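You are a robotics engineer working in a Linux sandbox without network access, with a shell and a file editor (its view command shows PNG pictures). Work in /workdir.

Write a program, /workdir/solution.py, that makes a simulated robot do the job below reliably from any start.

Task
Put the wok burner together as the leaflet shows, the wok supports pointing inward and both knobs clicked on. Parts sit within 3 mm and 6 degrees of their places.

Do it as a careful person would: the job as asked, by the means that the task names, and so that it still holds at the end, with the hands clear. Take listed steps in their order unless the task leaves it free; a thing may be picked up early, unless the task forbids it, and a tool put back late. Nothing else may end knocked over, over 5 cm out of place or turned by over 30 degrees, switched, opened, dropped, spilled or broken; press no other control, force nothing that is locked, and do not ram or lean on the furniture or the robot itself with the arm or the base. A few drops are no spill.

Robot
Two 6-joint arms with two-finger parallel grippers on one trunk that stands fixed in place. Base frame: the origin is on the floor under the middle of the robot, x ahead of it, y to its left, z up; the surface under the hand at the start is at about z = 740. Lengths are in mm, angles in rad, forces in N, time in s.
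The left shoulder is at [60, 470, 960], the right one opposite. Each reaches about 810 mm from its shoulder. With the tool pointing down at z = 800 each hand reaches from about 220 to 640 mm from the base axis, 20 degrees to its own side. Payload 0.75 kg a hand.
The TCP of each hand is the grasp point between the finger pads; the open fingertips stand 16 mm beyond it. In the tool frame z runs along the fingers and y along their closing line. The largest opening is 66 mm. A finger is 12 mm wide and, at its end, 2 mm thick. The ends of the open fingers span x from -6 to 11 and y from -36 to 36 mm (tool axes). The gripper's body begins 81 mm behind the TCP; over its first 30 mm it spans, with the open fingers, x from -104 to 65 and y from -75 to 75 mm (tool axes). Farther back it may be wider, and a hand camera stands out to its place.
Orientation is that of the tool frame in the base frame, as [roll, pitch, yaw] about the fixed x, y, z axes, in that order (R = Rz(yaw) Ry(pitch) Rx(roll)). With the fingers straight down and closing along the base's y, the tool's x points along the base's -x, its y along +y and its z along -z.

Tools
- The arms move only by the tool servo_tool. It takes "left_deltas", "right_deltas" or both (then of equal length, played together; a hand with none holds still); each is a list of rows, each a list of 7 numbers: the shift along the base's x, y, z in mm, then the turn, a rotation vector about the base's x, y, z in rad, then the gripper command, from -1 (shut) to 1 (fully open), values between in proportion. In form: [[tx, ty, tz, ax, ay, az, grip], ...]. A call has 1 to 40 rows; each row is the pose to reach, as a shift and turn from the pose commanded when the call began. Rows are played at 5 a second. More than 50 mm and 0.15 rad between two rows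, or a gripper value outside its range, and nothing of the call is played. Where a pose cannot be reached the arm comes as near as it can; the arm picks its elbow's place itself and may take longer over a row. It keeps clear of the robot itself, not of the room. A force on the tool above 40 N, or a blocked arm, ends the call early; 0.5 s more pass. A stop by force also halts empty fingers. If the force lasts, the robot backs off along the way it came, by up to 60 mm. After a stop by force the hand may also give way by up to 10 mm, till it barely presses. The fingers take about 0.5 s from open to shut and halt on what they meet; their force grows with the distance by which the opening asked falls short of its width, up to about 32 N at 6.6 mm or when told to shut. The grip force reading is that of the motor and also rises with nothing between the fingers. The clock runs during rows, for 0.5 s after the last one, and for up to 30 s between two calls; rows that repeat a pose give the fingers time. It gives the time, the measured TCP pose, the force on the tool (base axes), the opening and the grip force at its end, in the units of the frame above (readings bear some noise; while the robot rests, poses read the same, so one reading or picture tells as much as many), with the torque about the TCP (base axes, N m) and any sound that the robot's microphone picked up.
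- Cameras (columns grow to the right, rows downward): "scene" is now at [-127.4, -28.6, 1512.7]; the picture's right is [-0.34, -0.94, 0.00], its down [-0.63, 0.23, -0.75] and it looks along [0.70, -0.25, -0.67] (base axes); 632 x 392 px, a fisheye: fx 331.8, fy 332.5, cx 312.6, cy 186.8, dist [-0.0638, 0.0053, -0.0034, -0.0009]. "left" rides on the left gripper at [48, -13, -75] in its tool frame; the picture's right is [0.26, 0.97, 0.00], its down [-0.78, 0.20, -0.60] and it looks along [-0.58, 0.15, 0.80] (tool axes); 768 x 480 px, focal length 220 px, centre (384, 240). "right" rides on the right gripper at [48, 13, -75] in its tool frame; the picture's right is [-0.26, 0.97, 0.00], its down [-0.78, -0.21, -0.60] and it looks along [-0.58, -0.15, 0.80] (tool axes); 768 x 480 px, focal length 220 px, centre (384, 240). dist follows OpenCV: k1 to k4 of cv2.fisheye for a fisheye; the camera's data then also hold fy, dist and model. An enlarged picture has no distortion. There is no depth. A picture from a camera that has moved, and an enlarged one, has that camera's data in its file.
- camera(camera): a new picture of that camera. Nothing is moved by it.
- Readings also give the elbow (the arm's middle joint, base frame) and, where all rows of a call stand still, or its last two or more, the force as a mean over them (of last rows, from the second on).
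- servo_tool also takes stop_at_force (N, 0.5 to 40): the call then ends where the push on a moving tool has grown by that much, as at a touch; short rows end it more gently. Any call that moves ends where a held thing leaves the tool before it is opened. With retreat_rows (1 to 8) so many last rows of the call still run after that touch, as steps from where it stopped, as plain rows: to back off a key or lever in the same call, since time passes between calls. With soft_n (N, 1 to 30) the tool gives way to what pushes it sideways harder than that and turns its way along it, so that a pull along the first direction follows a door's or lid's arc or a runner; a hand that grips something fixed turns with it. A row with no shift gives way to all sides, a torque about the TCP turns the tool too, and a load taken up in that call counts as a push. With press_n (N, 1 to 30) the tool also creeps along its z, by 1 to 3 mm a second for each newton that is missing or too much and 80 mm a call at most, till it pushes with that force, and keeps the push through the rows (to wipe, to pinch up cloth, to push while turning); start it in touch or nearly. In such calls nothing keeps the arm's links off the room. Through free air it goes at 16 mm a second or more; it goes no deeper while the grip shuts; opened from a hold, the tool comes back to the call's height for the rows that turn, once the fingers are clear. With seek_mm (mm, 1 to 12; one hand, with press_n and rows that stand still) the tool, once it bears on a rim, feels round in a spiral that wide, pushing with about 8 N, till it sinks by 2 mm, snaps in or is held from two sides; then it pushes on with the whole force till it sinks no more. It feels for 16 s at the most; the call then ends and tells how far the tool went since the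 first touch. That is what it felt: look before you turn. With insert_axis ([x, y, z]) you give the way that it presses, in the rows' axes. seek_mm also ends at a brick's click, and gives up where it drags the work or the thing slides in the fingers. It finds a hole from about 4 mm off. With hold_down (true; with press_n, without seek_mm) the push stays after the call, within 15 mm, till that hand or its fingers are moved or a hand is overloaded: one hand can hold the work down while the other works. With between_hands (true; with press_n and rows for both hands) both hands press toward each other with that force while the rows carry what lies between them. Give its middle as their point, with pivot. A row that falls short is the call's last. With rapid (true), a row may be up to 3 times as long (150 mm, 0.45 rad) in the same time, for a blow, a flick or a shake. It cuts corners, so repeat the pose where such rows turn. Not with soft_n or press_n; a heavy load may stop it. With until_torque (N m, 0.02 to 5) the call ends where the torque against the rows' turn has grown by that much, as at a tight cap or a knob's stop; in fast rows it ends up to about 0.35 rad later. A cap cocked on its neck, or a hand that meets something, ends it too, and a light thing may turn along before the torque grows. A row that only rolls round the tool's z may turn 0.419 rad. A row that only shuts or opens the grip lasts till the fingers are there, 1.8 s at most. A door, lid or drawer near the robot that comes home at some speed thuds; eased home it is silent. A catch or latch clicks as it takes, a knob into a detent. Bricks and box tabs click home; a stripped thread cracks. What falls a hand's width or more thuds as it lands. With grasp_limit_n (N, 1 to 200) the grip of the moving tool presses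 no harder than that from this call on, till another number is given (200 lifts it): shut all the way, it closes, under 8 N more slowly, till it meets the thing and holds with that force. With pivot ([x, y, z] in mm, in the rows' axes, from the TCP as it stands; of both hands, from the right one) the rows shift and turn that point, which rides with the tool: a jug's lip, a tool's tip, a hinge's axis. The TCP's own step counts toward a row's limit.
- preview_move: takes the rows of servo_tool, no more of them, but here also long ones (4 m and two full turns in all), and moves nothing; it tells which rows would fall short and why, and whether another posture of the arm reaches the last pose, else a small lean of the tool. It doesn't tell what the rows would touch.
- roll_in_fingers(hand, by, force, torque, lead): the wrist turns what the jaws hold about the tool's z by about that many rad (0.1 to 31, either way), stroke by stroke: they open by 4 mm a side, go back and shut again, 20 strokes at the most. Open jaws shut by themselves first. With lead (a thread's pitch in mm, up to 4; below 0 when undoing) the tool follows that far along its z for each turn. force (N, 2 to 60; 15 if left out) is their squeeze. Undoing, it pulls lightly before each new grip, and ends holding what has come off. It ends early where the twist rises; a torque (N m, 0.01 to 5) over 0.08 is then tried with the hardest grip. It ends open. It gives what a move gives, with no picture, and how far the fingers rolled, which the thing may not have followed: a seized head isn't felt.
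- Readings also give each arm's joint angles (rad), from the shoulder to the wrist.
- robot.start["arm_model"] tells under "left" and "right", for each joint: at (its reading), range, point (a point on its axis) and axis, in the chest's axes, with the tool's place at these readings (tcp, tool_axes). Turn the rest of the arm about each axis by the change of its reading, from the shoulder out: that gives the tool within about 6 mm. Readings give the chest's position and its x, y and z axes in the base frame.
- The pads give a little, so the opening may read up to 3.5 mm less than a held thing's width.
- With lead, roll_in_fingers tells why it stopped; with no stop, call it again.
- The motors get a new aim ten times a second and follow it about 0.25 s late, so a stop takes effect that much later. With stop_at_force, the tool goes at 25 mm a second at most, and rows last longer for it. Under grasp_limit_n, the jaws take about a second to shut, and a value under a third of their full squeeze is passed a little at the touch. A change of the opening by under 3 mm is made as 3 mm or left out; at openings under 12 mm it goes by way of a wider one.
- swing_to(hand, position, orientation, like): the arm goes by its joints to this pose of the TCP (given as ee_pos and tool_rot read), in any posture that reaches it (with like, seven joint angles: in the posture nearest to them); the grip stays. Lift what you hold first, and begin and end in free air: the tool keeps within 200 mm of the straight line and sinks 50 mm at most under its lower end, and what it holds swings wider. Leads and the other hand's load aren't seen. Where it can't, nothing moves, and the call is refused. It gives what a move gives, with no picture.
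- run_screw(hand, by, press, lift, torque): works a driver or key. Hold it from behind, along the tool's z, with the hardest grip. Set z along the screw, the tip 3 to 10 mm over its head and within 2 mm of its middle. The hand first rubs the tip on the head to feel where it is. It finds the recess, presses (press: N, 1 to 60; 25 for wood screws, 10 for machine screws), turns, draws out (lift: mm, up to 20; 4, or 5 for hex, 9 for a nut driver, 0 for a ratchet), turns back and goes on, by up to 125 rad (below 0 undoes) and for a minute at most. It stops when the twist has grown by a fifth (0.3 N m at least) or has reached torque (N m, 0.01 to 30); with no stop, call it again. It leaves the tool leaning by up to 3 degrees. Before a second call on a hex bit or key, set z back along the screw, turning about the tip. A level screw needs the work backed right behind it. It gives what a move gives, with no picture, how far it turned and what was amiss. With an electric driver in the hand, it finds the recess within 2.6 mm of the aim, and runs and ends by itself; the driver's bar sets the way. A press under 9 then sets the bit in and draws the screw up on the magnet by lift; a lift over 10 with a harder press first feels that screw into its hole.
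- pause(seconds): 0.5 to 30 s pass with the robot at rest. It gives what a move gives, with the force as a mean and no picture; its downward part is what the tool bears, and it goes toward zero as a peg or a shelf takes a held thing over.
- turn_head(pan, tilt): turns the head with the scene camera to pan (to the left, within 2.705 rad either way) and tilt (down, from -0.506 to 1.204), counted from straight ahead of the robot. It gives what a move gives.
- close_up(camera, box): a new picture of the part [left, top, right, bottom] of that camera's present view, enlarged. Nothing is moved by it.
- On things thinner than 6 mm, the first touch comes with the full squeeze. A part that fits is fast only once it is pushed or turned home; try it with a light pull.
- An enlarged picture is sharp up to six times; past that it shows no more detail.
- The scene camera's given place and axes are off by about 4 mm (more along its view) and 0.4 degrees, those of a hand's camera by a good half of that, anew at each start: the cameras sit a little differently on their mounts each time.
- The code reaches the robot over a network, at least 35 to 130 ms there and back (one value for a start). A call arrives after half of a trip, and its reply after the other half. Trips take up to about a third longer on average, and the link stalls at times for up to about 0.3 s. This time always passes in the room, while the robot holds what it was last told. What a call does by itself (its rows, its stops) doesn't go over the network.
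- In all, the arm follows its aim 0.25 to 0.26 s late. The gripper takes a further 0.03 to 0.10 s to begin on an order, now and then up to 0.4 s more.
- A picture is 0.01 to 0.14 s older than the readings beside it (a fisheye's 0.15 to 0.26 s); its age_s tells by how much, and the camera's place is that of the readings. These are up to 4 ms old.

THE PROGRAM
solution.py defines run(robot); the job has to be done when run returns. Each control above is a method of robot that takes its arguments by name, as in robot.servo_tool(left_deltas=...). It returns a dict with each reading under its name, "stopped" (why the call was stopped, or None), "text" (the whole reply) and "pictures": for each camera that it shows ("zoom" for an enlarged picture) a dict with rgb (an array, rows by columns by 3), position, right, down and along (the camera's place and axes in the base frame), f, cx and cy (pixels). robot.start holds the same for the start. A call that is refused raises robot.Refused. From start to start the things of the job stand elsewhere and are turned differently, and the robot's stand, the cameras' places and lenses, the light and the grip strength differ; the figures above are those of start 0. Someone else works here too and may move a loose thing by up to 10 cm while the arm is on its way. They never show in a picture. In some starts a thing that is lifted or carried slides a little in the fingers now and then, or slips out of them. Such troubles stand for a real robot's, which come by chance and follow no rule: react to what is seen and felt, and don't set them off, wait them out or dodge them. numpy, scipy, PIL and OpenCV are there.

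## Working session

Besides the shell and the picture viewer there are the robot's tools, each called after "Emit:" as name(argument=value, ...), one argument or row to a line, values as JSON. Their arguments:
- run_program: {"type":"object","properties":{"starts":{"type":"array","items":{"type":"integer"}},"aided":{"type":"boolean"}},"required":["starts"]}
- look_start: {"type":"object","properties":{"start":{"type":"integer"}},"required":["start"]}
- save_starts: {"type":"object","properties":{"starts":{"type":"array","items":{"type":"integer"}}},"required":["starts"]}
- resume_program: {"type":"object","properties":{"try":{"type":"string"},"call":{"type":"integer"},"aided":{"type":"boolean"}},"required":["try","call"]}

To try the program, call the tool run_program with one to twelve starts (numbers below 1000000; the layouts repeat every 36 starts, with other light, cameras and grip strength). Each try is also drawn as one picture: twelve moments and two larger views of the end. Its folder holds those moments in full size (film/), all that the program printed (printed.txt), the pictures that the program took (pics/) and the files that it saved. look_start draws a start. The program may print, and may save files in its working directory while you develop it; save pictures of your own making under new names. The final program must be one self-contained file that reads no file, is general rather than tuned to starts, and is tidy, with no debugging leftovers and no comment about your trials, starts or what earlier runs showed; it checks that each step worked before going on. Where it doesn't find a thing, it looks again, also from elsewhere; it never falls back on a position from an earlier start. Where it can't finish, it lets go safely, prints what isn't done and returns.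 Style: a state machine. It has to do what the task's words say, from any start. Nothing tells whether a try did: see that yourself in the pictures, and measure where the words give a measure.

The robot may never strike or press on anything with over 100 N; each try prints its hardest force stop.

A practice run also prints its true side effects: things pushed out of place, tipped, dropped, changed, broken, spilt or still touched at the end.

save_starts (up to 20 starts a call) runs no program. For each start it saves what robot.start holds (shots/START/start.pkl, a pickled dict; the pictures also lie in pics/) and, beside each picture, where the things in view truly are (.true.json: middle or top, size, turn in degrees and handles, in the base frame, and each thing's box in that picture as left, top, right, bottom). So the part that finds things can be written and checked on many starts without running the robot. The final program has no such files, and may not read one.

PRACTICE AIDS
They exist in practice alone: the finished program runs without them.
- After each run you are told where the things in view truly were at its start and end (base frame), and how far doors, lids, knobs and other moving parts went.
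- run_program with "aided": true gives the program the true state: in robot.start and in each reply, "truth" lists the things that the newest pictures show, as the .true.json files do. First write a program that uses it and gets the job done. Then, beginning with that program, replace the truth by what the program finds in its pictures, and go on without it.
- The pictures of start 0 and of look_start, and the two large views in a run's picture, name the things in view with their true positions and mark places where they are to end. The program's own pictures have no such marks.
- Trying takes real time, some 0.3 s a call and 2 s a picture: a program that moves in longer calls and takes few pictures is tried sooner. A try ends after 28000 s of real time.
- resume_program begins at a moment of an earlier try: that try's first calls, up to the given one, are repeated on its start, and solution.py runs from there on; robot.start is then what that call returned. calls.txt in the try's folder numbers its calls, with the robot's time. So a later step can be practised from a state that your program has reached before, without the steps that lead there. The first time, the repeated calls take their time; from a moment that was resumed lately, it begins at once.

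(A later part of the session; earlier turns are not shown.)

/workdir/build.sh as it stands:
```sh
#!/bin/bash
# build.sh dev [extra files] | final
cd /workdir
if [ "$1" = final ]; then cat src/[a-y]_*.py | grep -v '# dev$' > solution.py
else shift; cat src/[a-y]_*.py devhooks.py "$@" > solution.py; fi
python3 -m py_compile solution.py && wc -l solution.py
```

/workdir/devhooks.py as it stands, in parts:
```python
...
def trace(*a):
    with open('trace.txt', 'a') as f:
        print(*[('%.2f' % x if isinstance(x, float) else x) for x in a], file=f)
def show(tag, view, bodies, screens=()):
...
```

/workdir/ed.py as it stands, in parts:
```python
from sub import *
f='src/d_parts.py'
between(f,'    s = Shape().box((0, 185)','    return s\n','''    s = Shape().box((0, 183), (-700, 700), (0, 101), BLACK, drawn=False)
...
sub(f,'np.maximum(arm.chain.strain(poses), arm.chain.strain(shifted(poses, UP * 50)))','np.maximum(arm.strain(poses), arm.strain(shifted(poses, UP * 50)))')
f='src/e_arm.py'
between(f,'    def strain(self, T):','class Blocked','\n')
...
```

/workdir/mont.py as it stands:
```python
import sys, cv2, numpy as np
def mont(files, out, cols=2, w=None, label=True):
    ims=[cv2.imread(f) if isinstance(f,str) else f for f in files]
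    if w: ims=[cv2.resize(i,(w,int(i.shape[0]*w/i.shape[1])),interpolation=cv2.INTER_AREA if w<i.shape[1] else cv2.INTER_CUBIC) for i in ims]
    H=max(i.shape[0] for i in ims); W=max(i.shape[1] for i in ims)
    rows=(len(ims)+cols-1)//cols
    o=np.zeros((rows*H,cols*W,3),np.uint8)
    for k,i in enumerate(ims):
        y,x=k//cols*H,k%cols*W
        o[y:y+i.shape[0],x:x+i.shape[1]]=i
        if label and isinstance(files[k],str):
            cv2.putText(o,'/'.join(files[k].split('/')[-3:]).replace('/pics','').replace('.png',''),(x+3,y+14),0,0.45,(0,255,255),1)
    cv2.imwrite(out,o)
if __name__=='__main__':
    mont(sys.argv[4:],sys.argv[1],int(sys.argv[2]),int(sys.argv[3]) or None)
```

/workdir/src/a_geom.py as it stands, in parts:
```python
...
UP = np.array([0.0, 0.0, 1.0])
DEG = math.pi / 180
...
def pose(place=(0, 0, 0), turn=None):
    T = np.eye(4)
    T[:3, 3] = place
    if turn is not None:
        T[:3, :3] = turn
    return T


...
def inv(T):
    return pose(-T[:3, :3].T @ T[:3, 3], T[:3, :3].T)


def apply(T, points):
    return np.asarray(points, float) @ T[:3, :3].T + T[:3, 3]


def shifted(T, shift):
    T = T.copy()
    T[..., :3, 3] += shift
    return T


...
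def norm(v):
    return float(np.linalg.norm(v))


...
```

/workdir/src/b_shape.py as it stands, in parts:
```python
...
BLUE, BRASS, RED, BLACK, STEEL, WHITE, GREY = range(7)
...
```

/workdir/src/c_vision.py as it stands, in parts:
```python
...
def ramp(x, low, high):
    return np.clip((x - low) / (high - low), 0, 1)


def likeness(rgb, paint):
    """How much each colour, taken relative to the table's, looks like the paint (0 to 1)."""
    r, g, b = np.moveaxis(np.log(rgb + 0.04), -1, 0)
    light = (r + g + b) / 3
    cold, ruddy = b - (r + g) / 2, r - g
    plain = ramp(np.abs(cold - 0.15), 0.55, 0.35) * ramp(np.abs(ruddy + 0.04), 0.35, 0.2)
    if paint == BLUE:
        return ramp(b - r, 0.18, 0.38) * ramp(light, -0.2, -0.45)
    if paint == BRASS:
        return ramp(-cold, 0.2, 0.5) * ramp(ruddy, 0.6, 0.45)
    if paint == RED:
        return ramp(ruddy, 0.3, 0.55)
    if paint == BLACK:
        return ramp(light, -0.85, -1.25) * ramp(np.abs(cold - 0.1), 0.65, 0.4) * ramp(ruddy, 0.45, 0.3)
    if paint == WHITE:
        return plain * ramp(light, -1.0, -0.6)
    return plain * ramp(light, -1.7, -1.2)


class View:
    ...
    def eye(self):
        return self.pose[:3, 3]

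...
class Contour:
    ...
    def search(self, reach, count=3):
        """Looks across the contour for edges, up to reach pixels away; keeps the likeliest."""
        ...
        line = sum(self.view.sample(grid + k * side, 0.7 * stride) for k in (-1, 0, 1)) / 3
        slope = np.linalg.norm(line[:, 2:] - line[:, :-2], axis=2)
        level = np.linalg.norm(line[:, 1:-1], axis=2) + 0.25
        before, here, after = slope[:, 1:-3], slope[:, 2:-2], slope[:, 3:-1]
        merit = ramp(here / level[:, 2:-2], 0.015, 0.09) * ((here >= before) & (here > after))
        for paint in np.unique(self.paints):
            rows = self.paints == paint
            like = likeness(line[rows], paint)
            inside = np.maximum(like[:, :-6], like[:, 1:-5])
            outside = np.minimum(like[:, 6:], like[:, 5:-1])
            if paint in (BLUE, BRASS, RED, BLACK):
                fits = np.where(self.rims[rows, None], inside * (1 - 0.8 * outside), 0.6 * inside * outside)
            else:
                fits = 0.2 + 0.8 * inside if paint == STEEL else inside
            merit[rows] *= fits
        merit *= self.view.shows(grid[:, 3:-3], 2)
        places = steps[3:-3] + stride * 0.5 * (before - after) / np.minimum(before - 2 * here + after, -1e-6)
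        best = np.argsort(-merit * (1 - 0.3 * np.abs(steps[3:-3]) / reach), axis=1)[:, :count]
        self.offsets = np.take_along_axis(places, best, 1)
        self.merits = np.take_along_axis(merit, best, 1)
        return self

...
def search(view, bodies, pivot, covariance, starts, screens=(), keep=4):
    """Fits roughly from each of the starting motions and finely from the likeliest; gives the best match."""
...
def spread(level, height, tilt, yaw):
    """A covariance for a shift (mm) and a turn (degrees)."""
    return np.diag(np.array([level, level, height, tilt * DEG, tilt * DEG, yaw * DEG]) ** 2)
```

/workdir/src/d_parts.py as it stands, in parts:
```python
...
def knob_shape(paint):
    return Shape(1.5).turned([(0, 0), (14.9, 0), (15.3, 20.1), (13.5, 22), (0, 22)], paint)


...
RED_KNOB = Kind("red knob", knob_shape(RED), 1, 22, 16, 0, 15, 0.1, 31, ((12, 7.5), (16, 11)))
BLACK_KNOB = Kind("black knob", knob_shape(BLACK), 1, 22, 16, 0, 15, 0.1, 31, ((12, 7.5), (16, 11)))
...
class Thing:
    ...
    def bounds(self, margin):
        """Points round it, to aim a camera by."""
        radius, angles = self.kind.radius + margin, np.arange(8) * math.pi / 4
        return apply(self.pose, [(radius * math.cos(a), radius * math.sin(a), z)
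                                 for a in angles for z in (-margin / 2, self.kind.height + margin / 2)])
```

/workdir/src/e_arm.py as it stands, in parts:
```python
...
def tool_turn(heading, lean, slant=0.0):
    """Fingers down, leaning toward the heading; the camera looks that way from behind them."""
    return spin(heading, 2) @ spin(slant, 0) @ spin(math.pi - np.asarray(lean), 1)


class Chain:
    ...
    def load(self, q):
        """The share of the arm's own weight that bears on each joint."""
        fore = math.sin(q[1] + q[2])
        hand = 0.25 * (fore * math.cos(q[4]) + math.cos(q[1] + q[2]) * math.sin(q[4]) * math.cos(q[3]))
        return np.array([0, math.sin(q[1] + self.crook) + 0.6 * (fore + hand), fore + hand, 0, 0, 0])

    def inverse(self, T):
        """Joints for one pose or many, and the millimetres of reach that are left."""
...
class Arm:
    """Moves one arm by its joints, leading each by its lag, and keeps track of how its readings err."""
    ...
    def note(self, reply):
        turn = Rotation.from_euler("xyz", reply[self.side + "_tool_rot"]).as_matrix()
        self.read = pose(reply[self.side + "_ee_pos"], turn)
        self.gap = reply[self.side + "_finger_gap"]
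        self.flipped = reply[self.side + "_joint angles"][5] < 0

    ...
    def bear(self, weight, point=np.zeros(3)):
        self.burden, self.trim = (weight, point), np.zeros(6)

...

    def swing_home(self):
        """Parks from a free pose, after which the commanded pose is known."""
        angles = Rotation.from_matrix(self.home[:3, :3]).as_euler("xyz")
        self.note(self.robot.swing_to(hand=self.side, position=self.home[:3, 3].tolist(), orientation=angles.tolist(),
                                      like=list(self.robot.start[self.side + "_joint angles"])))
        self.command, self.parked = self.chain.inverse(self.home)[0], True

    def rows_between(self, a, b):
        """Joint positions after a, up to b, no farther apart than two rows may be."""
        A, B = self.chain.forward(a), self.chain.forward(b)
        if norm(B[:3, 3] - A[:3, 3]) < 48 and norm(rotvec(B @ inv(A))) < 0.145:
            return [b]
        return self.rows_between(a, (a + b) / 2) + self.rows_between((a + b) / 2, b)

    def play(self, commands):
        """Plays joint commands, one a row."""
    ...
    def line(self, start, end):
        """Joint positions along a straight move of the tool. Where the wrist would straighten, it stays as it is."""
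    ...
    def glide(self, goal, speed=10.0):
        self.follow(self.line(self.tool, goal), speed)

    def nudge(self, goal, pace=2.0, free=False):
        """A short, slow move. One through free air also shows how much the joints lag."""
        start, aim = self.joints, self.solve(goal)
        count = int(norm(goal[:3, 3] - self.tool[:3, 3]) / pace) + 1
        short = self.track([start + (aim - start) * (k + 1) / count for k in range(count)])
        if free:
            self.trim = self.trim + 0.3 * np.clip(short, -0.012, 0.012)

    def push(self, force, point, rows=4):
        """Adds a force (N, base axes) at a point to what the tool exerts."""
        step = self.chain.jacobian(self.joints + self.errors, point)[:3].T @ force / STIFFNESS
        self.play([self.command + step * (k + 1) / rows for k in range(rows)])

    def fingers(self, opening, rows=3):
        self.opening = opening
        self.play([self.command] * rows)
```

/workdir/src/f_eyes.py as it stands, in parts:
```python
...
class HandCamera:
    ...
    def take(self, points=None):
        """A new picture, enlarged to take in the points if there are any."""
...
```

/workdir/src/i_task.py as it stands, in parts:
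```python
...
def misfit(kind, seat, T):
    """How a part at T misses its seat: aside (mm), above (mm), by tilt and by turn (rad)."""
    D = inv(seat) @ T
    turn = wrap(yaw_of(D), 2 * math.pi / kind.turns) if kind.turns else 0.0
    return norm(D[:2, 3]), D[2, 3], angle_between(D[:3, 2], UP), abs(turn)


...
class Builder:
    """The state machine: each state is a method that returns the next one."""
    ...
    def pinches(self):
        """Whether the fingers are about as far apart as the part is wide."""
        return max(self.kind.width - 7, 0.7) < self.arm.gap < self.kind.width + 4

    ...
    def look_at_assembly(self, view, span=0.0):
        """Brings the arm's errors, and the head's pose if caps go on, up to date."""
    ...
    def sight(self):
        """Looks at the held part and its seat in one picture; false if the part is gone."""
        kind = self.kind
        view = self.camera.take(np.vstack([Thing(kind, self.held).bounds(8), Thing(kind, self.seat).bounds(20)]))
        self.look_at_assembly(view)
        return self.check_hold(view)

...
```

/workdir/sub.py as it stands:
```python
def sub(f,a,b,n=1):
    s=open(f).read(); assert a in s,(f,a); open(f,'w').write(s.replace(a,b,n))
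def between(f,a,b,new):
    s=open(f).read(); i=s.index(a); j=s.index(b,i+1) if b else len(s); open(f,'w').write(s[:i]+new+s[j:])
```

View /workdir/v/a.png

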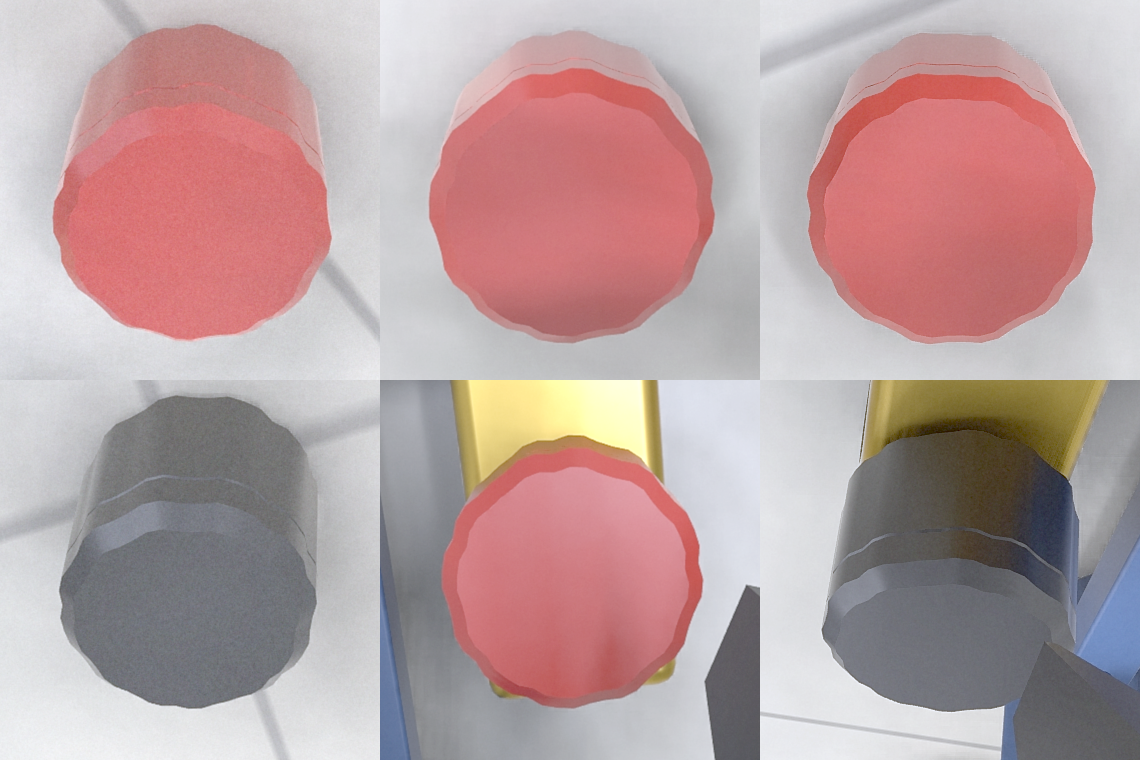

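```bash
cd /workdir; python3 - <<'E'
from sub import *
sub('src/d_parts.py','[(0, 0), (14.9, 0), (15.3, 20.1), (13.5, 22), (0, 22)]','[(0, 0), (15.7, 0), (15.7, 20.1), (13.8, 22), (0, 22)]')
f='src/c_vision.py'
sub(f,'return ramp(ruddy, 0.3, 0.55)','return ramp(ruddy, 0.12, 0.3) * ramp(g - b, 0.5, 0.3)')
sub(f,'''            inside = np.maximum(like[:, :-6], like[:, 1:-5])
            outside = np.minimum(like[:, 6:], like[:, 5:-1])
''','''            outside = np.minimum(like[:, 6:], like[:, 5:-1])
            if paint == BLACK:
                like = likeness(0.65 * line[rows], paint)      # it may have a sheen
            inside = np.maximum(like[:, :-6], like[:, 1:-5])
''')
f='src/e_arm.py'
between(f,'    def swing_home','    def rows_between','''    def swing(self, T):
        """Swings through free air to a pose as read, after which the commanded pose is known."""
        angles = Rotation.from_matrix(T[:3, :3]).as_euler("xyz")
        q = self.chain.inverse(T)[0]
        self.note(self.robot.swing_to(hand=self.side, position=T[:3, 3].tolist(), orientation=angles.tolist(),
                                      like=np.insert(q, 2, 0).tolist()))
        self.command, self.way = q, np.zeros(6)

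    def swing_home(self):
        self.swing(self.home)
        self.parked = True

''')
E
cat > exp3.py <<'E'
STEPS = (RED_KNOB, BLACK_KNOB)
def lower(self):
    arm, kind, camera, part = self.arm, self.kind, self.camera, self.part
    self.misses += 1
    seat = self.seat
    arm.nudge(seat @ pose(UP * 6) @ self.grasp)
    trace("lower", (inv(seat) @ self.held)[:3, 3])
    if not self.sight(): return self.drop_out
    aside, height, tilt, _ = misfit(kind, self.seat, self.held)
    trace("lowered", (inv(self.seat) @ self.held)[:3, 3], "tilt", tilt / DEG)
    if height > 8.5 and aside < 2:
        before = self.held
        arm.fingers(37)
        view = camera.take(Thing(kind, self.seat @ pose(UP * 6)).bounds(16))
        m = search(view, [(kind.shape, before)], apply(before, UP * 11), spread(1, 2, 2, 1), [pose(-UP * z) for z in (0, 4, 8, 12)], [camera.fingers])
        T = m.motion @ before
        trace("LOOSED", m.quality, (inv(self.seat) @ T)[:3, 3], "tilt", misfit(kind, self.seat, T)[2] / DEG); show("loose", view, [(kind.shape, T)], [camera.fingers])
        if misfit(kind, self.seat, T)[1] < 5:
            arm.nudge(self.seat @ self.plan.grasp @ np.eye(4) if False else self.seat @ self.grasp)
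            T = self.seat
        arm.fingers(0); self.grasp = inv(T) @ arm.tool
        if not self.pinches(): return self.drop_out
        height = misfit(kind, self.seat, self.held)[1]
    if self.misses < 8:
        arm.glide(shifted(arm.tool, UP * (kind.entry + 8 - height)), 4.0)
        return self.line_up
    arm.nudge(self.seat @ self.grasp); arm.fingers(38); arm.bear(0)
    part.pose = self.seat
    arm.glide(shifted(arm.tool, UP * 32)); arm.fingers(0)
    self.look_at_assembly(camera.take())
    tip = np.array([4, 0, 16.]); top = apply(part.pose, UP * 22)
    arm.nudge(shifted(arm.tool, top + UP * 4 - apply(arm.tool, tip)), free=True)
    arm.nudge(shifted(arm.tool, top - UP * 1 - apply(arm.tool, tip)))
    start = arm.command; arm.heard = ""
    for k in range(8):
        arm.push(-UP * 4, top)
        trace("push", apply(arm.tool, tip) - top, arm.last["%s_force" % arm.side])
        if "snap" in arm.heard or norm(arm.last["%s_force" % arm.side]) > 33: break
    arm.play([start]); self.grasp = None
    arm.glide(shifted(arm.tool, UP * 30)); part.seat = 0
    return self.choose
Builder.lower = lower
E
./build.sh dev truthscene.py exp3.py
```

```text
1645 solution.py
```

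Emit:
run_program(
  starts=[8,3],
  aided=true,
)

```text
start 8: the program ran to its end; ended at 226 s after 178 calls; force stops 0; side effects: none; picture: runs/017_start8/film.png
truly, at the start (base frame, mm): enamel drip pan middle [529.0, -209.0, 749.0], turned -96.0 degrees; burner head middle [379.0, 257.0, 767.0], turned -179.0 degrees; small flame cap middle [280.0, -1.0, 752.0], turned -118.0 degrees; small flame cap middle [401.0, -245.0, 752.0], turned 106.0 degrees; small flame cap middle [352.0, -216.0, 752.0], turned -139.0 degrees; small flame cap middle [339.0, -146.0, 752.0], turned -152.0 degrees; small flame cap middle [377.0, -446.0, 752.0], turned 77.0 degrees; large flame cap middle [482.0, -389.0, 752.0], turned 179.0 degrees; wind ring middle [574.0, 335.0, 770.0], turned 178.0 degrees; wok support middle [362.0, -310.0, 757.0], turned -153.0 degrees; wok support middle [603.0, -340.0, 757.0], turned -23.0 degrees; wok support middle [398.0, 452.0, 757.0], turned -141.0 degrees; wok support middle [652.0, 490.0, 757.0], turned -26.0 degrees; red valve knob middle [339.0, 367.0, 751.0], turned 84.0 degrees; black valve knob middle [425.0, 369.0, 751.0], turned -114.0 degrees; burner frame middle [440.0, 5.0, 785.0], turned -90.0 degrees
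truly, at the end (base frame, mm): enamel drip pan middle [529.0, -209.0, 749.0], turned -96.0 degrees; burner head middle [379.0, 257.0, 767.0], turned -179.0 degrees; small flame cap middle [280.0, -1.0, 752.0], turned -118.0 degrees; small flame cap middle [401.0, -245.0, 752.0], turned 106.0 degrees; small flame cap middle [352.0, -216.0, 752.0], turned -139.0 degrees; small flame cap middle [339.0, -146.0, 752.0], turned -152.0 degrees; small flame cap middle [377.0, -446.0, 752.0], turned 77.0 degrees; small flame cap middle [659.0, -472.0, 752.0], turned -54.0 degrees; large flame cap middle [482.0, -389.0, 752.0], turned 179.0 degrees; wind ring middle [574.0, 335.0, 770.0], turned 178.0 degrees; wok support middle [362.0, -310.0, 757.0], turned -153.0 degrees; wok support middle [603.0, -340.0, 757.0], turned -23.0 degrees; wok support middle [398.0, 452.0, 757.0], turned -141.0 degrees; wok support middle [652.0, 490.0, 757.0], turned -26.0 degrees; red valve knob middle [332.0, 40.0, 782.0], turned 58.0 degrees; black valve knob middle [332.0, -28.0, 782.0], turned -136.0 degrees

start 3: the program ran to its end; ended at 253 s after 196 calls; force stops 0; side effects: none; picture: runs/017_start3/film.png
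truly, at the start (base frame, mm): enamel drip pan middle [619.0, -253.0, 749.0], turned -83.0 degrees; burner head middle [412.0, 225.0, 767.0], turned -101.0 degrees; small flame cap middle [465.0, -354.0, 752.0], turned -138.0 degrees; small flame cap middle [488.0, -523.0, 752.0], turned 156.0 degrees; small flame cap middle [436.0, -254.0, 752.0], turned -112.0 degrees; small flame cap middle [365.0, -191.0, 752.0], turned -2.0 degrees; small flame cap middle [392.0, -374.0, 752.0], turned 18.0 degrees; small flame cap middle [317.0, -49.0, 752.0], turned -55.0 degrees; large flame cap middle [416.0, -488.0, 752.0], turned 150.0 degrees; wind ring middle [593.0, 213.0, 770.0], turned -102.0 degrees; wok support middle [551.0, -435.0, 757.0], turned -94.0 degrees; wok support middle [665.0, -409.0, 757.0], turned 20.0 degrees; wok support middle [395.0, 380.0, 757.0], turned -133.0 degrees; wok support middle [488.0, 381.0, 757.0], turned 107.0 degrees; red valve knob middle [388.0, 102.0, 751.0], turned -8.0 degrees; black valve knob middle [647.0, 406.0, 751.0], turned -121.0 degrees
truly, at the end (base frame, mm): enamel drip pan middle [619.0, -253.0, 749.0], turned -83.0 degrees; burner head middle [412.0, 225.0, 767.0], turned -101.0 degrees; small flame cap middle [465.0, -354.0, 752.0], turned -138.0 degrees; small flame cap middle [488.0, -523.0, 752.0], turned 156.0 degrees; small flame cap middle [436.0, -254.0, 752.0], turned -112.0 degrees; small flame cap middle [365.0, -191.0, 752.0], turned -2.0 degrees; small flame cap middle [392.0, -374.0, 752.0], turned 18.0 degrees; small flame cap middle [317.0, -49.0, 752.0], turned -55.0 degrees; large flame cap middle [416.0, -488.0, 752.0], turned 150.0 degrees; wind ring middle [593.0, 213.0, 770.0],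 turned -102.0 degrees; wok support middle [551.0, -435.0, 757.0], turned -94.0 degrees; wok support middle [665.0, -409.0, 757.0], turned 20.0 degrees; wok support middle [395.0, 380.0, 757.0], turned -133.0 degrees; wok support middle [488.0, 381.0, 757.0], turned 107.0 degrees; red valve knob middle [381.0, -9.0, 782.0], turned -9.0 degrees; black valve knob middle [381.0, -77.0, 782.0], turned -146.0 degrees
```

```bash
cd /workdir; for r in runs/017*; do echo "### $r"; grep -v -E "assembly|calibrate|at grasp|carry|^line up|^lower " $r/trace.txt | cut -c1-120 | sed -E 's/ +/ /g' | awk '/^ hold/{printf "h%s ",$2; next} /^look/{printf "L%s ",$2; next} {print}' | head -70; done
```

```text
### runs/017_start3
== red knob left [388. 102.] seat 0 spot None lean 10.00 cost 0.00
L0.87 L0.83 h0.82 h0.77 h0.72 h0.78 lowered [-0.1 0.2 4.8] tilt 0.05
h0.77 h0.75 h0.75 h0.76 lowered [-0.2 0. 5.4] tilt 0.15
h0.75 h0.75 h0.77 lowered [-0.1 -0.1 14.3] tilt 1.45
LOOSED 0.84 [-0.6 0.2 3. ] tilt 0.25 #19
h0.72 h0.75 h0.78 h0.76 h0.77 lowered [-0.4 -0.9 14.9] tilt 0.89
LOOSED 0.78 [-1.1 0.3 3.3] tilt 0.26 #25
h0.74 h0.76 h0.77 lowered [-0. -0.3 13.9] tilt 8.42
LOOSED 0.75 [-1.4 1.1 2.8] tilt 7.75 #29
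h0.85 h0.85 h0.88 lowered [ 0.2 -1.6 14.5] tilt 7.88
LOOSED 0.87 [-0.9 0.5 11.2] tilt 16.44 #33
h0.87 h0.85 h0.88 lowered [-0.5 0.1 6.8] tilt 0.35
h0.87 h0.88 lowered [ 1.4 -0.4 14.8] tilt 6.95
LOOSED 0.81 [-0.8 -0. 2.4] tilt 0.19 #39
push [ 2.3 -0.9 5.6] [0.0, 1.3, 15.8]
!! heard: snap
push [3.2 1. 4.4] [-3.5, 4.0, 22.8]
== black knob left [647. 406.] seat 0 spot None lean 25.00 cost 1.20
L0.76 L0.82 h0.73 h0.75 h0.69 h0.59 lowered [-0.2 0.1 6.2] tilt 0.40
h0.71 h0.68 h0.68 h0.69 h0.69 h0.52 lowered [-0.1 0.4 4.2] tilt 0.85
h0.70 h0.68 h0.51 lowered [-0. 0. 3.9] tilt 0.06
h0.73 h0.68 h0.71 h0.71 h0.69 h0.53 lowered [-0. 0.1 4.6] tilt 0.28
h0.73 h0.67 h0.52 lowered [ 0. -0.1 4. ] tilt 0.13
h0.70 h0.68 h0.55 lowered [0.2 0.2 6.1] tilt 0.12
h0.73 h0.66 h0.58 lowered [ 0.1 -0.1 6.9] tilt 0.31
h0.72 h0.69 h0.68 h0.54 lowered [-0.1 -0.1 5.6] tilt 0.42
push [ 1.3 -2.3 3.3] [6.1, -7.6, 13.4]
push [ 0.9 -1.9 2.9] [-4.7, 11.4, 18.3]
!! heard: snap
push [ 1.1 -1.6 2. ] [-8.2, 16.4, 23.5]
### runs/017_start8
== red knob left [339. 367.] seat 0 spot None lean 5.00 cost 0.29
L0.77 L0.73 h0.60 h0.74 h0.68 h0.69 lowered [ 0.1 -1.9 15.2] tilt 1.04
LOOSED 0.67 [ 0.2 -0.8 11.3] tilt 4.56 #12
h0.66 h0.70 h0.69 lowered [ 0.2 -0.7 11.1] tilt 0.58
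LOOSED 0.82 [0.1 0.4 3. ] tilt 0.29 #16
h0.70 h0.73 lowered [-0.4 -1.4 13.7] tilt 1.17
LOOSED 0.82 [-0.2 0.7 3.1] tilt 0.34 #19
h0.66 h0.69 h0.68 lowered [0.1 0.5 5.7] tilt 0.15
h0.72 h0.71 h0.69 lowered [0.4 0.4 6.2] tilt 0.27
h0.71 h0.74 h0.73 lowered [-0.3 -2.8 16.5] tilt 0.55
h0.71 h0.74 h0.70 lowered [0.3 0.7 6.2] tilt 0.15
h0.72 h0.73 h0.71 lowered [0.2 0.7 6.4] tilt 0.12
push [ 1.4 -0.8 2.2] [-3.6, 4.6, 15.2]
push [ 1.5 -0.7 2.1] [-6.1, 9.0, 23.0]
!! heard: snap
push [ 1.5 -0.9 1.7] [-1.5, 2.4, 28.5]
== black knob left [425. 369.] seat 0 spot None lean 5.00 cost 0.14
L0.74 L0.65 h0.62 h0.62 h0.60 h0.62 lowered [-0.3 -0.2 6.1] tilt 0.37
h0.60 h0.54 h0.56 lowered [-0.1 -0.2 6.5] tilt 0.20
h0.58 h0.57 h0.57 h0.57 lowered [-0.1 -0.3 5.8] tilt 0.43
h0.57 h0.56 h0.59 h0.61 lowered [-0.3 -0.3 7.1] tilt 0.32
h0.57 h0.57 h0.51 lowered [-0.4 -0.2 5.8] tilt 0.16
h0.56 h0.55 h0.58 h0.57 lowered [-0.1 -0.2 6.2] tilt 0.39
h0.58 h0.54 h0.54 lowered [-0.3 -0.2 6.5] tilt 0.17
h0.58 h0.61 h0.62 h0.59 lowered [-0.3 -0.3 7.1] tilt 0.28
push [0.4 0.6 1.3] [5.2, -6.7, 20.0]
push [0.3 0.8 1.2] [-1.7, 8.2, 22.9]
!! heard: snap
push [0.5 1.3 0.7] [-8.3, 17.7, 26.1]
```

```bash
cd /workdir; ls runs/017_start3/pics | head -12 | tr '\n' ' '; cat runs/017_start3/pics/005_zoom.json; python3 mont.py v/a.png 4 440 runs/017_start3/pics/00{8,7,6,5}_zoom.png runs/012_start4/pics/00{8,7,6,5}_zoom.png; python3 - <<'E'
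from dev import *
class R: pass
r=R(); r.start=pickle.load(open('shots/3/start.pkl','rb')); a=Arm(r,'right')
for p,l in (((250,-430,1050),0),((250,-490,1030),15),((260,-500,1000),15)): print(a.chain.inverse(pose(p,tool_turn(0,l*DEG))))
print({k:v for k,v in r.start['pictures']['scene'].items() if k!='rgb'}, [k for k in r.start if 'head' in k])
E
```

```text
000_left.json 000_left.png 000_right.json 000_right.png 000_scene.json 000_scene.png 005_scene.json 005_scene.png 006_zoom.json 006_zoom.png 007_zoom.json 007_zoom.png (array([ 0.21, -0.55,  2.11, -0.  ,  1.58,  0.21]), np.float64(257.06903578083154))
(array([-0.14, -0.75,  2.31,  0.04,  1.32, -0.15]), np.float64(308.08731960526933))
(array([-0.2 , -0.7 ,  2.39,  0.06,  1.2 , -0.21]), np.float64(328.0849467304736))
{'position': array([-152. ,   12.8, 1479. ]), 'right': array([ 0.23, -0.97,  0.  ]), 'down': array([-0.91, -0.21, -0.36]), 'along': array([ 0.35,  0.08, -0.93]), 'f': 331.8, 'cx': 312.6, 'cy': 186.8, 'fy': 332.5, 'dist': array([-0.06,  0.01, -0.  , -0.  ]), 'model': 'fisheye', 'age_s': 0.194} ['head pan, tilt']cat: runs/017_start3/pics/005_zoom.json: No such file or directory
[ WARN:0@0.151] global loadsave.cpp:275 findDecoder imread_('runs/017_start3/pics/005_zoom.png'): can't open/read file: check file path/integrity
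Traceback (most recent call last):
  File "/workdir/mont.py", line 15, in <module>
    mont(sys.argv[4:],sys.argv[1],int(sys.argv[2]),int(sys.argv[3]) or None)
    ~~~~^^^^^^^^^^^^^^^^^^^^^^^^^^^^^^^^^^^^^^^^^^^^^^^^^^^^^^^^^^^^^^^^^^^^
  File "/workdir/mont.py", line 4, in mont
    if w: ims=[cv2.resize(i,(w,int(i.shape[0]*w/i.shape[1])),interpolation=cv2.INTER_AREA if w<i.shape[1] else cv2.INTER_CUBIC) for i in ims]
                                   ^^^^^^^
AttributeError: 'NoneType' object has no attribute 'shape'
```

View /workdir/v/a.png

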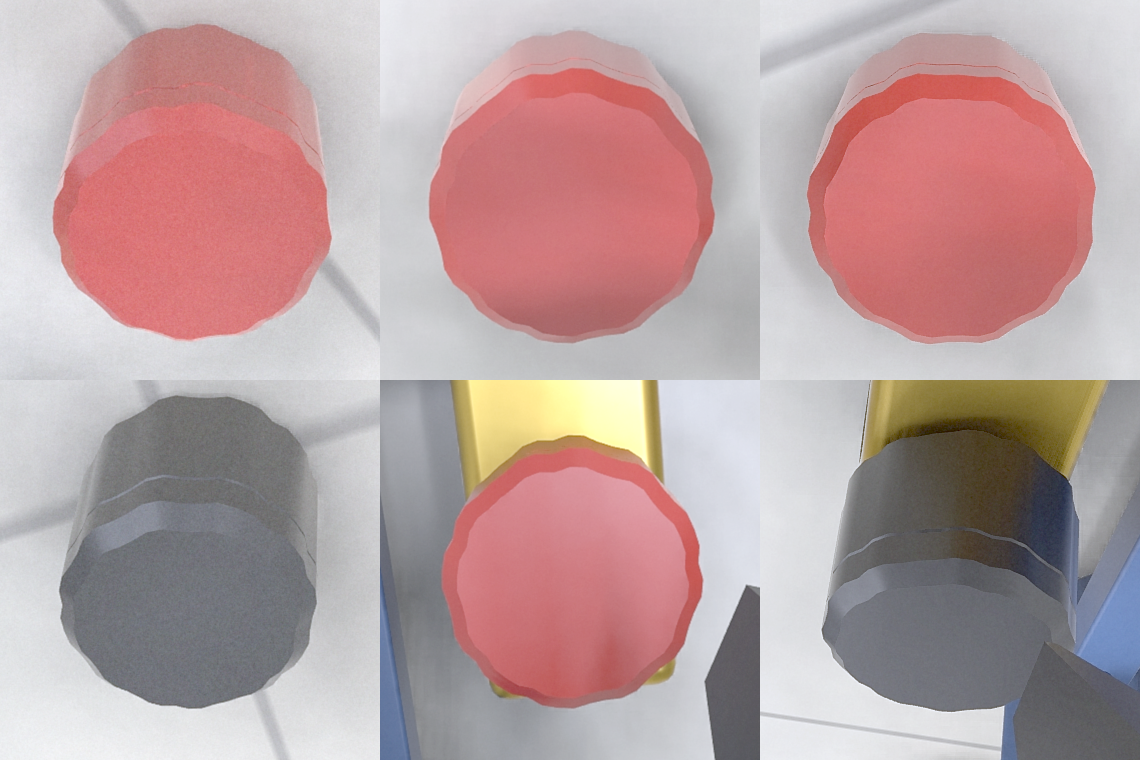

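```bash
cd /workdir; head -9 runs/017_start3/calls.txt | tr '\n' ';'; head -7 runs/012_start4/calls.txt | tr '\n' ';'; cat runs/017_start3/pics/006_zoom.json | tr -d ' \n'; python3 mont.py v/a.png 4 440 runs/017_start3/pics/00{9,8,7,6}_zoom.png runs/012_start4/pics/00{8,7,6,5}_zoom.png; python3 -c "
import cv2; print(cv2.imread('runs/017_start3/pics/006_zoom.png').shape)"
```

```text
1 2.0 s swing_to;2 3.8 s swing_to;3 5.2 s turn_head;4 5.3 s camera;5 5.5 s close_up;6 5.6 s close_up;7 5.8 s close_up;8 5.9 s close_up;9 12.1 s servo_tool;1 1.8 s swing_to;2 3.5 s swing_to;3 4.8 s turn_head;4 4.8 s camera;5 4.9 s close_up;6 5.0 s close_up;7 5.1 s close_up;{"position":[-130.0,-7.8,1500.5],"right":[-0.101,-0.9949,0.0],"down":[-0.7673,0.0779,-0.6366],"along":[0.6333,-0.0643,-0.7712],"f":789.8,"cx":-79.9,"cy":312.1,"age_s":0.197}(632, 632, 3)
```

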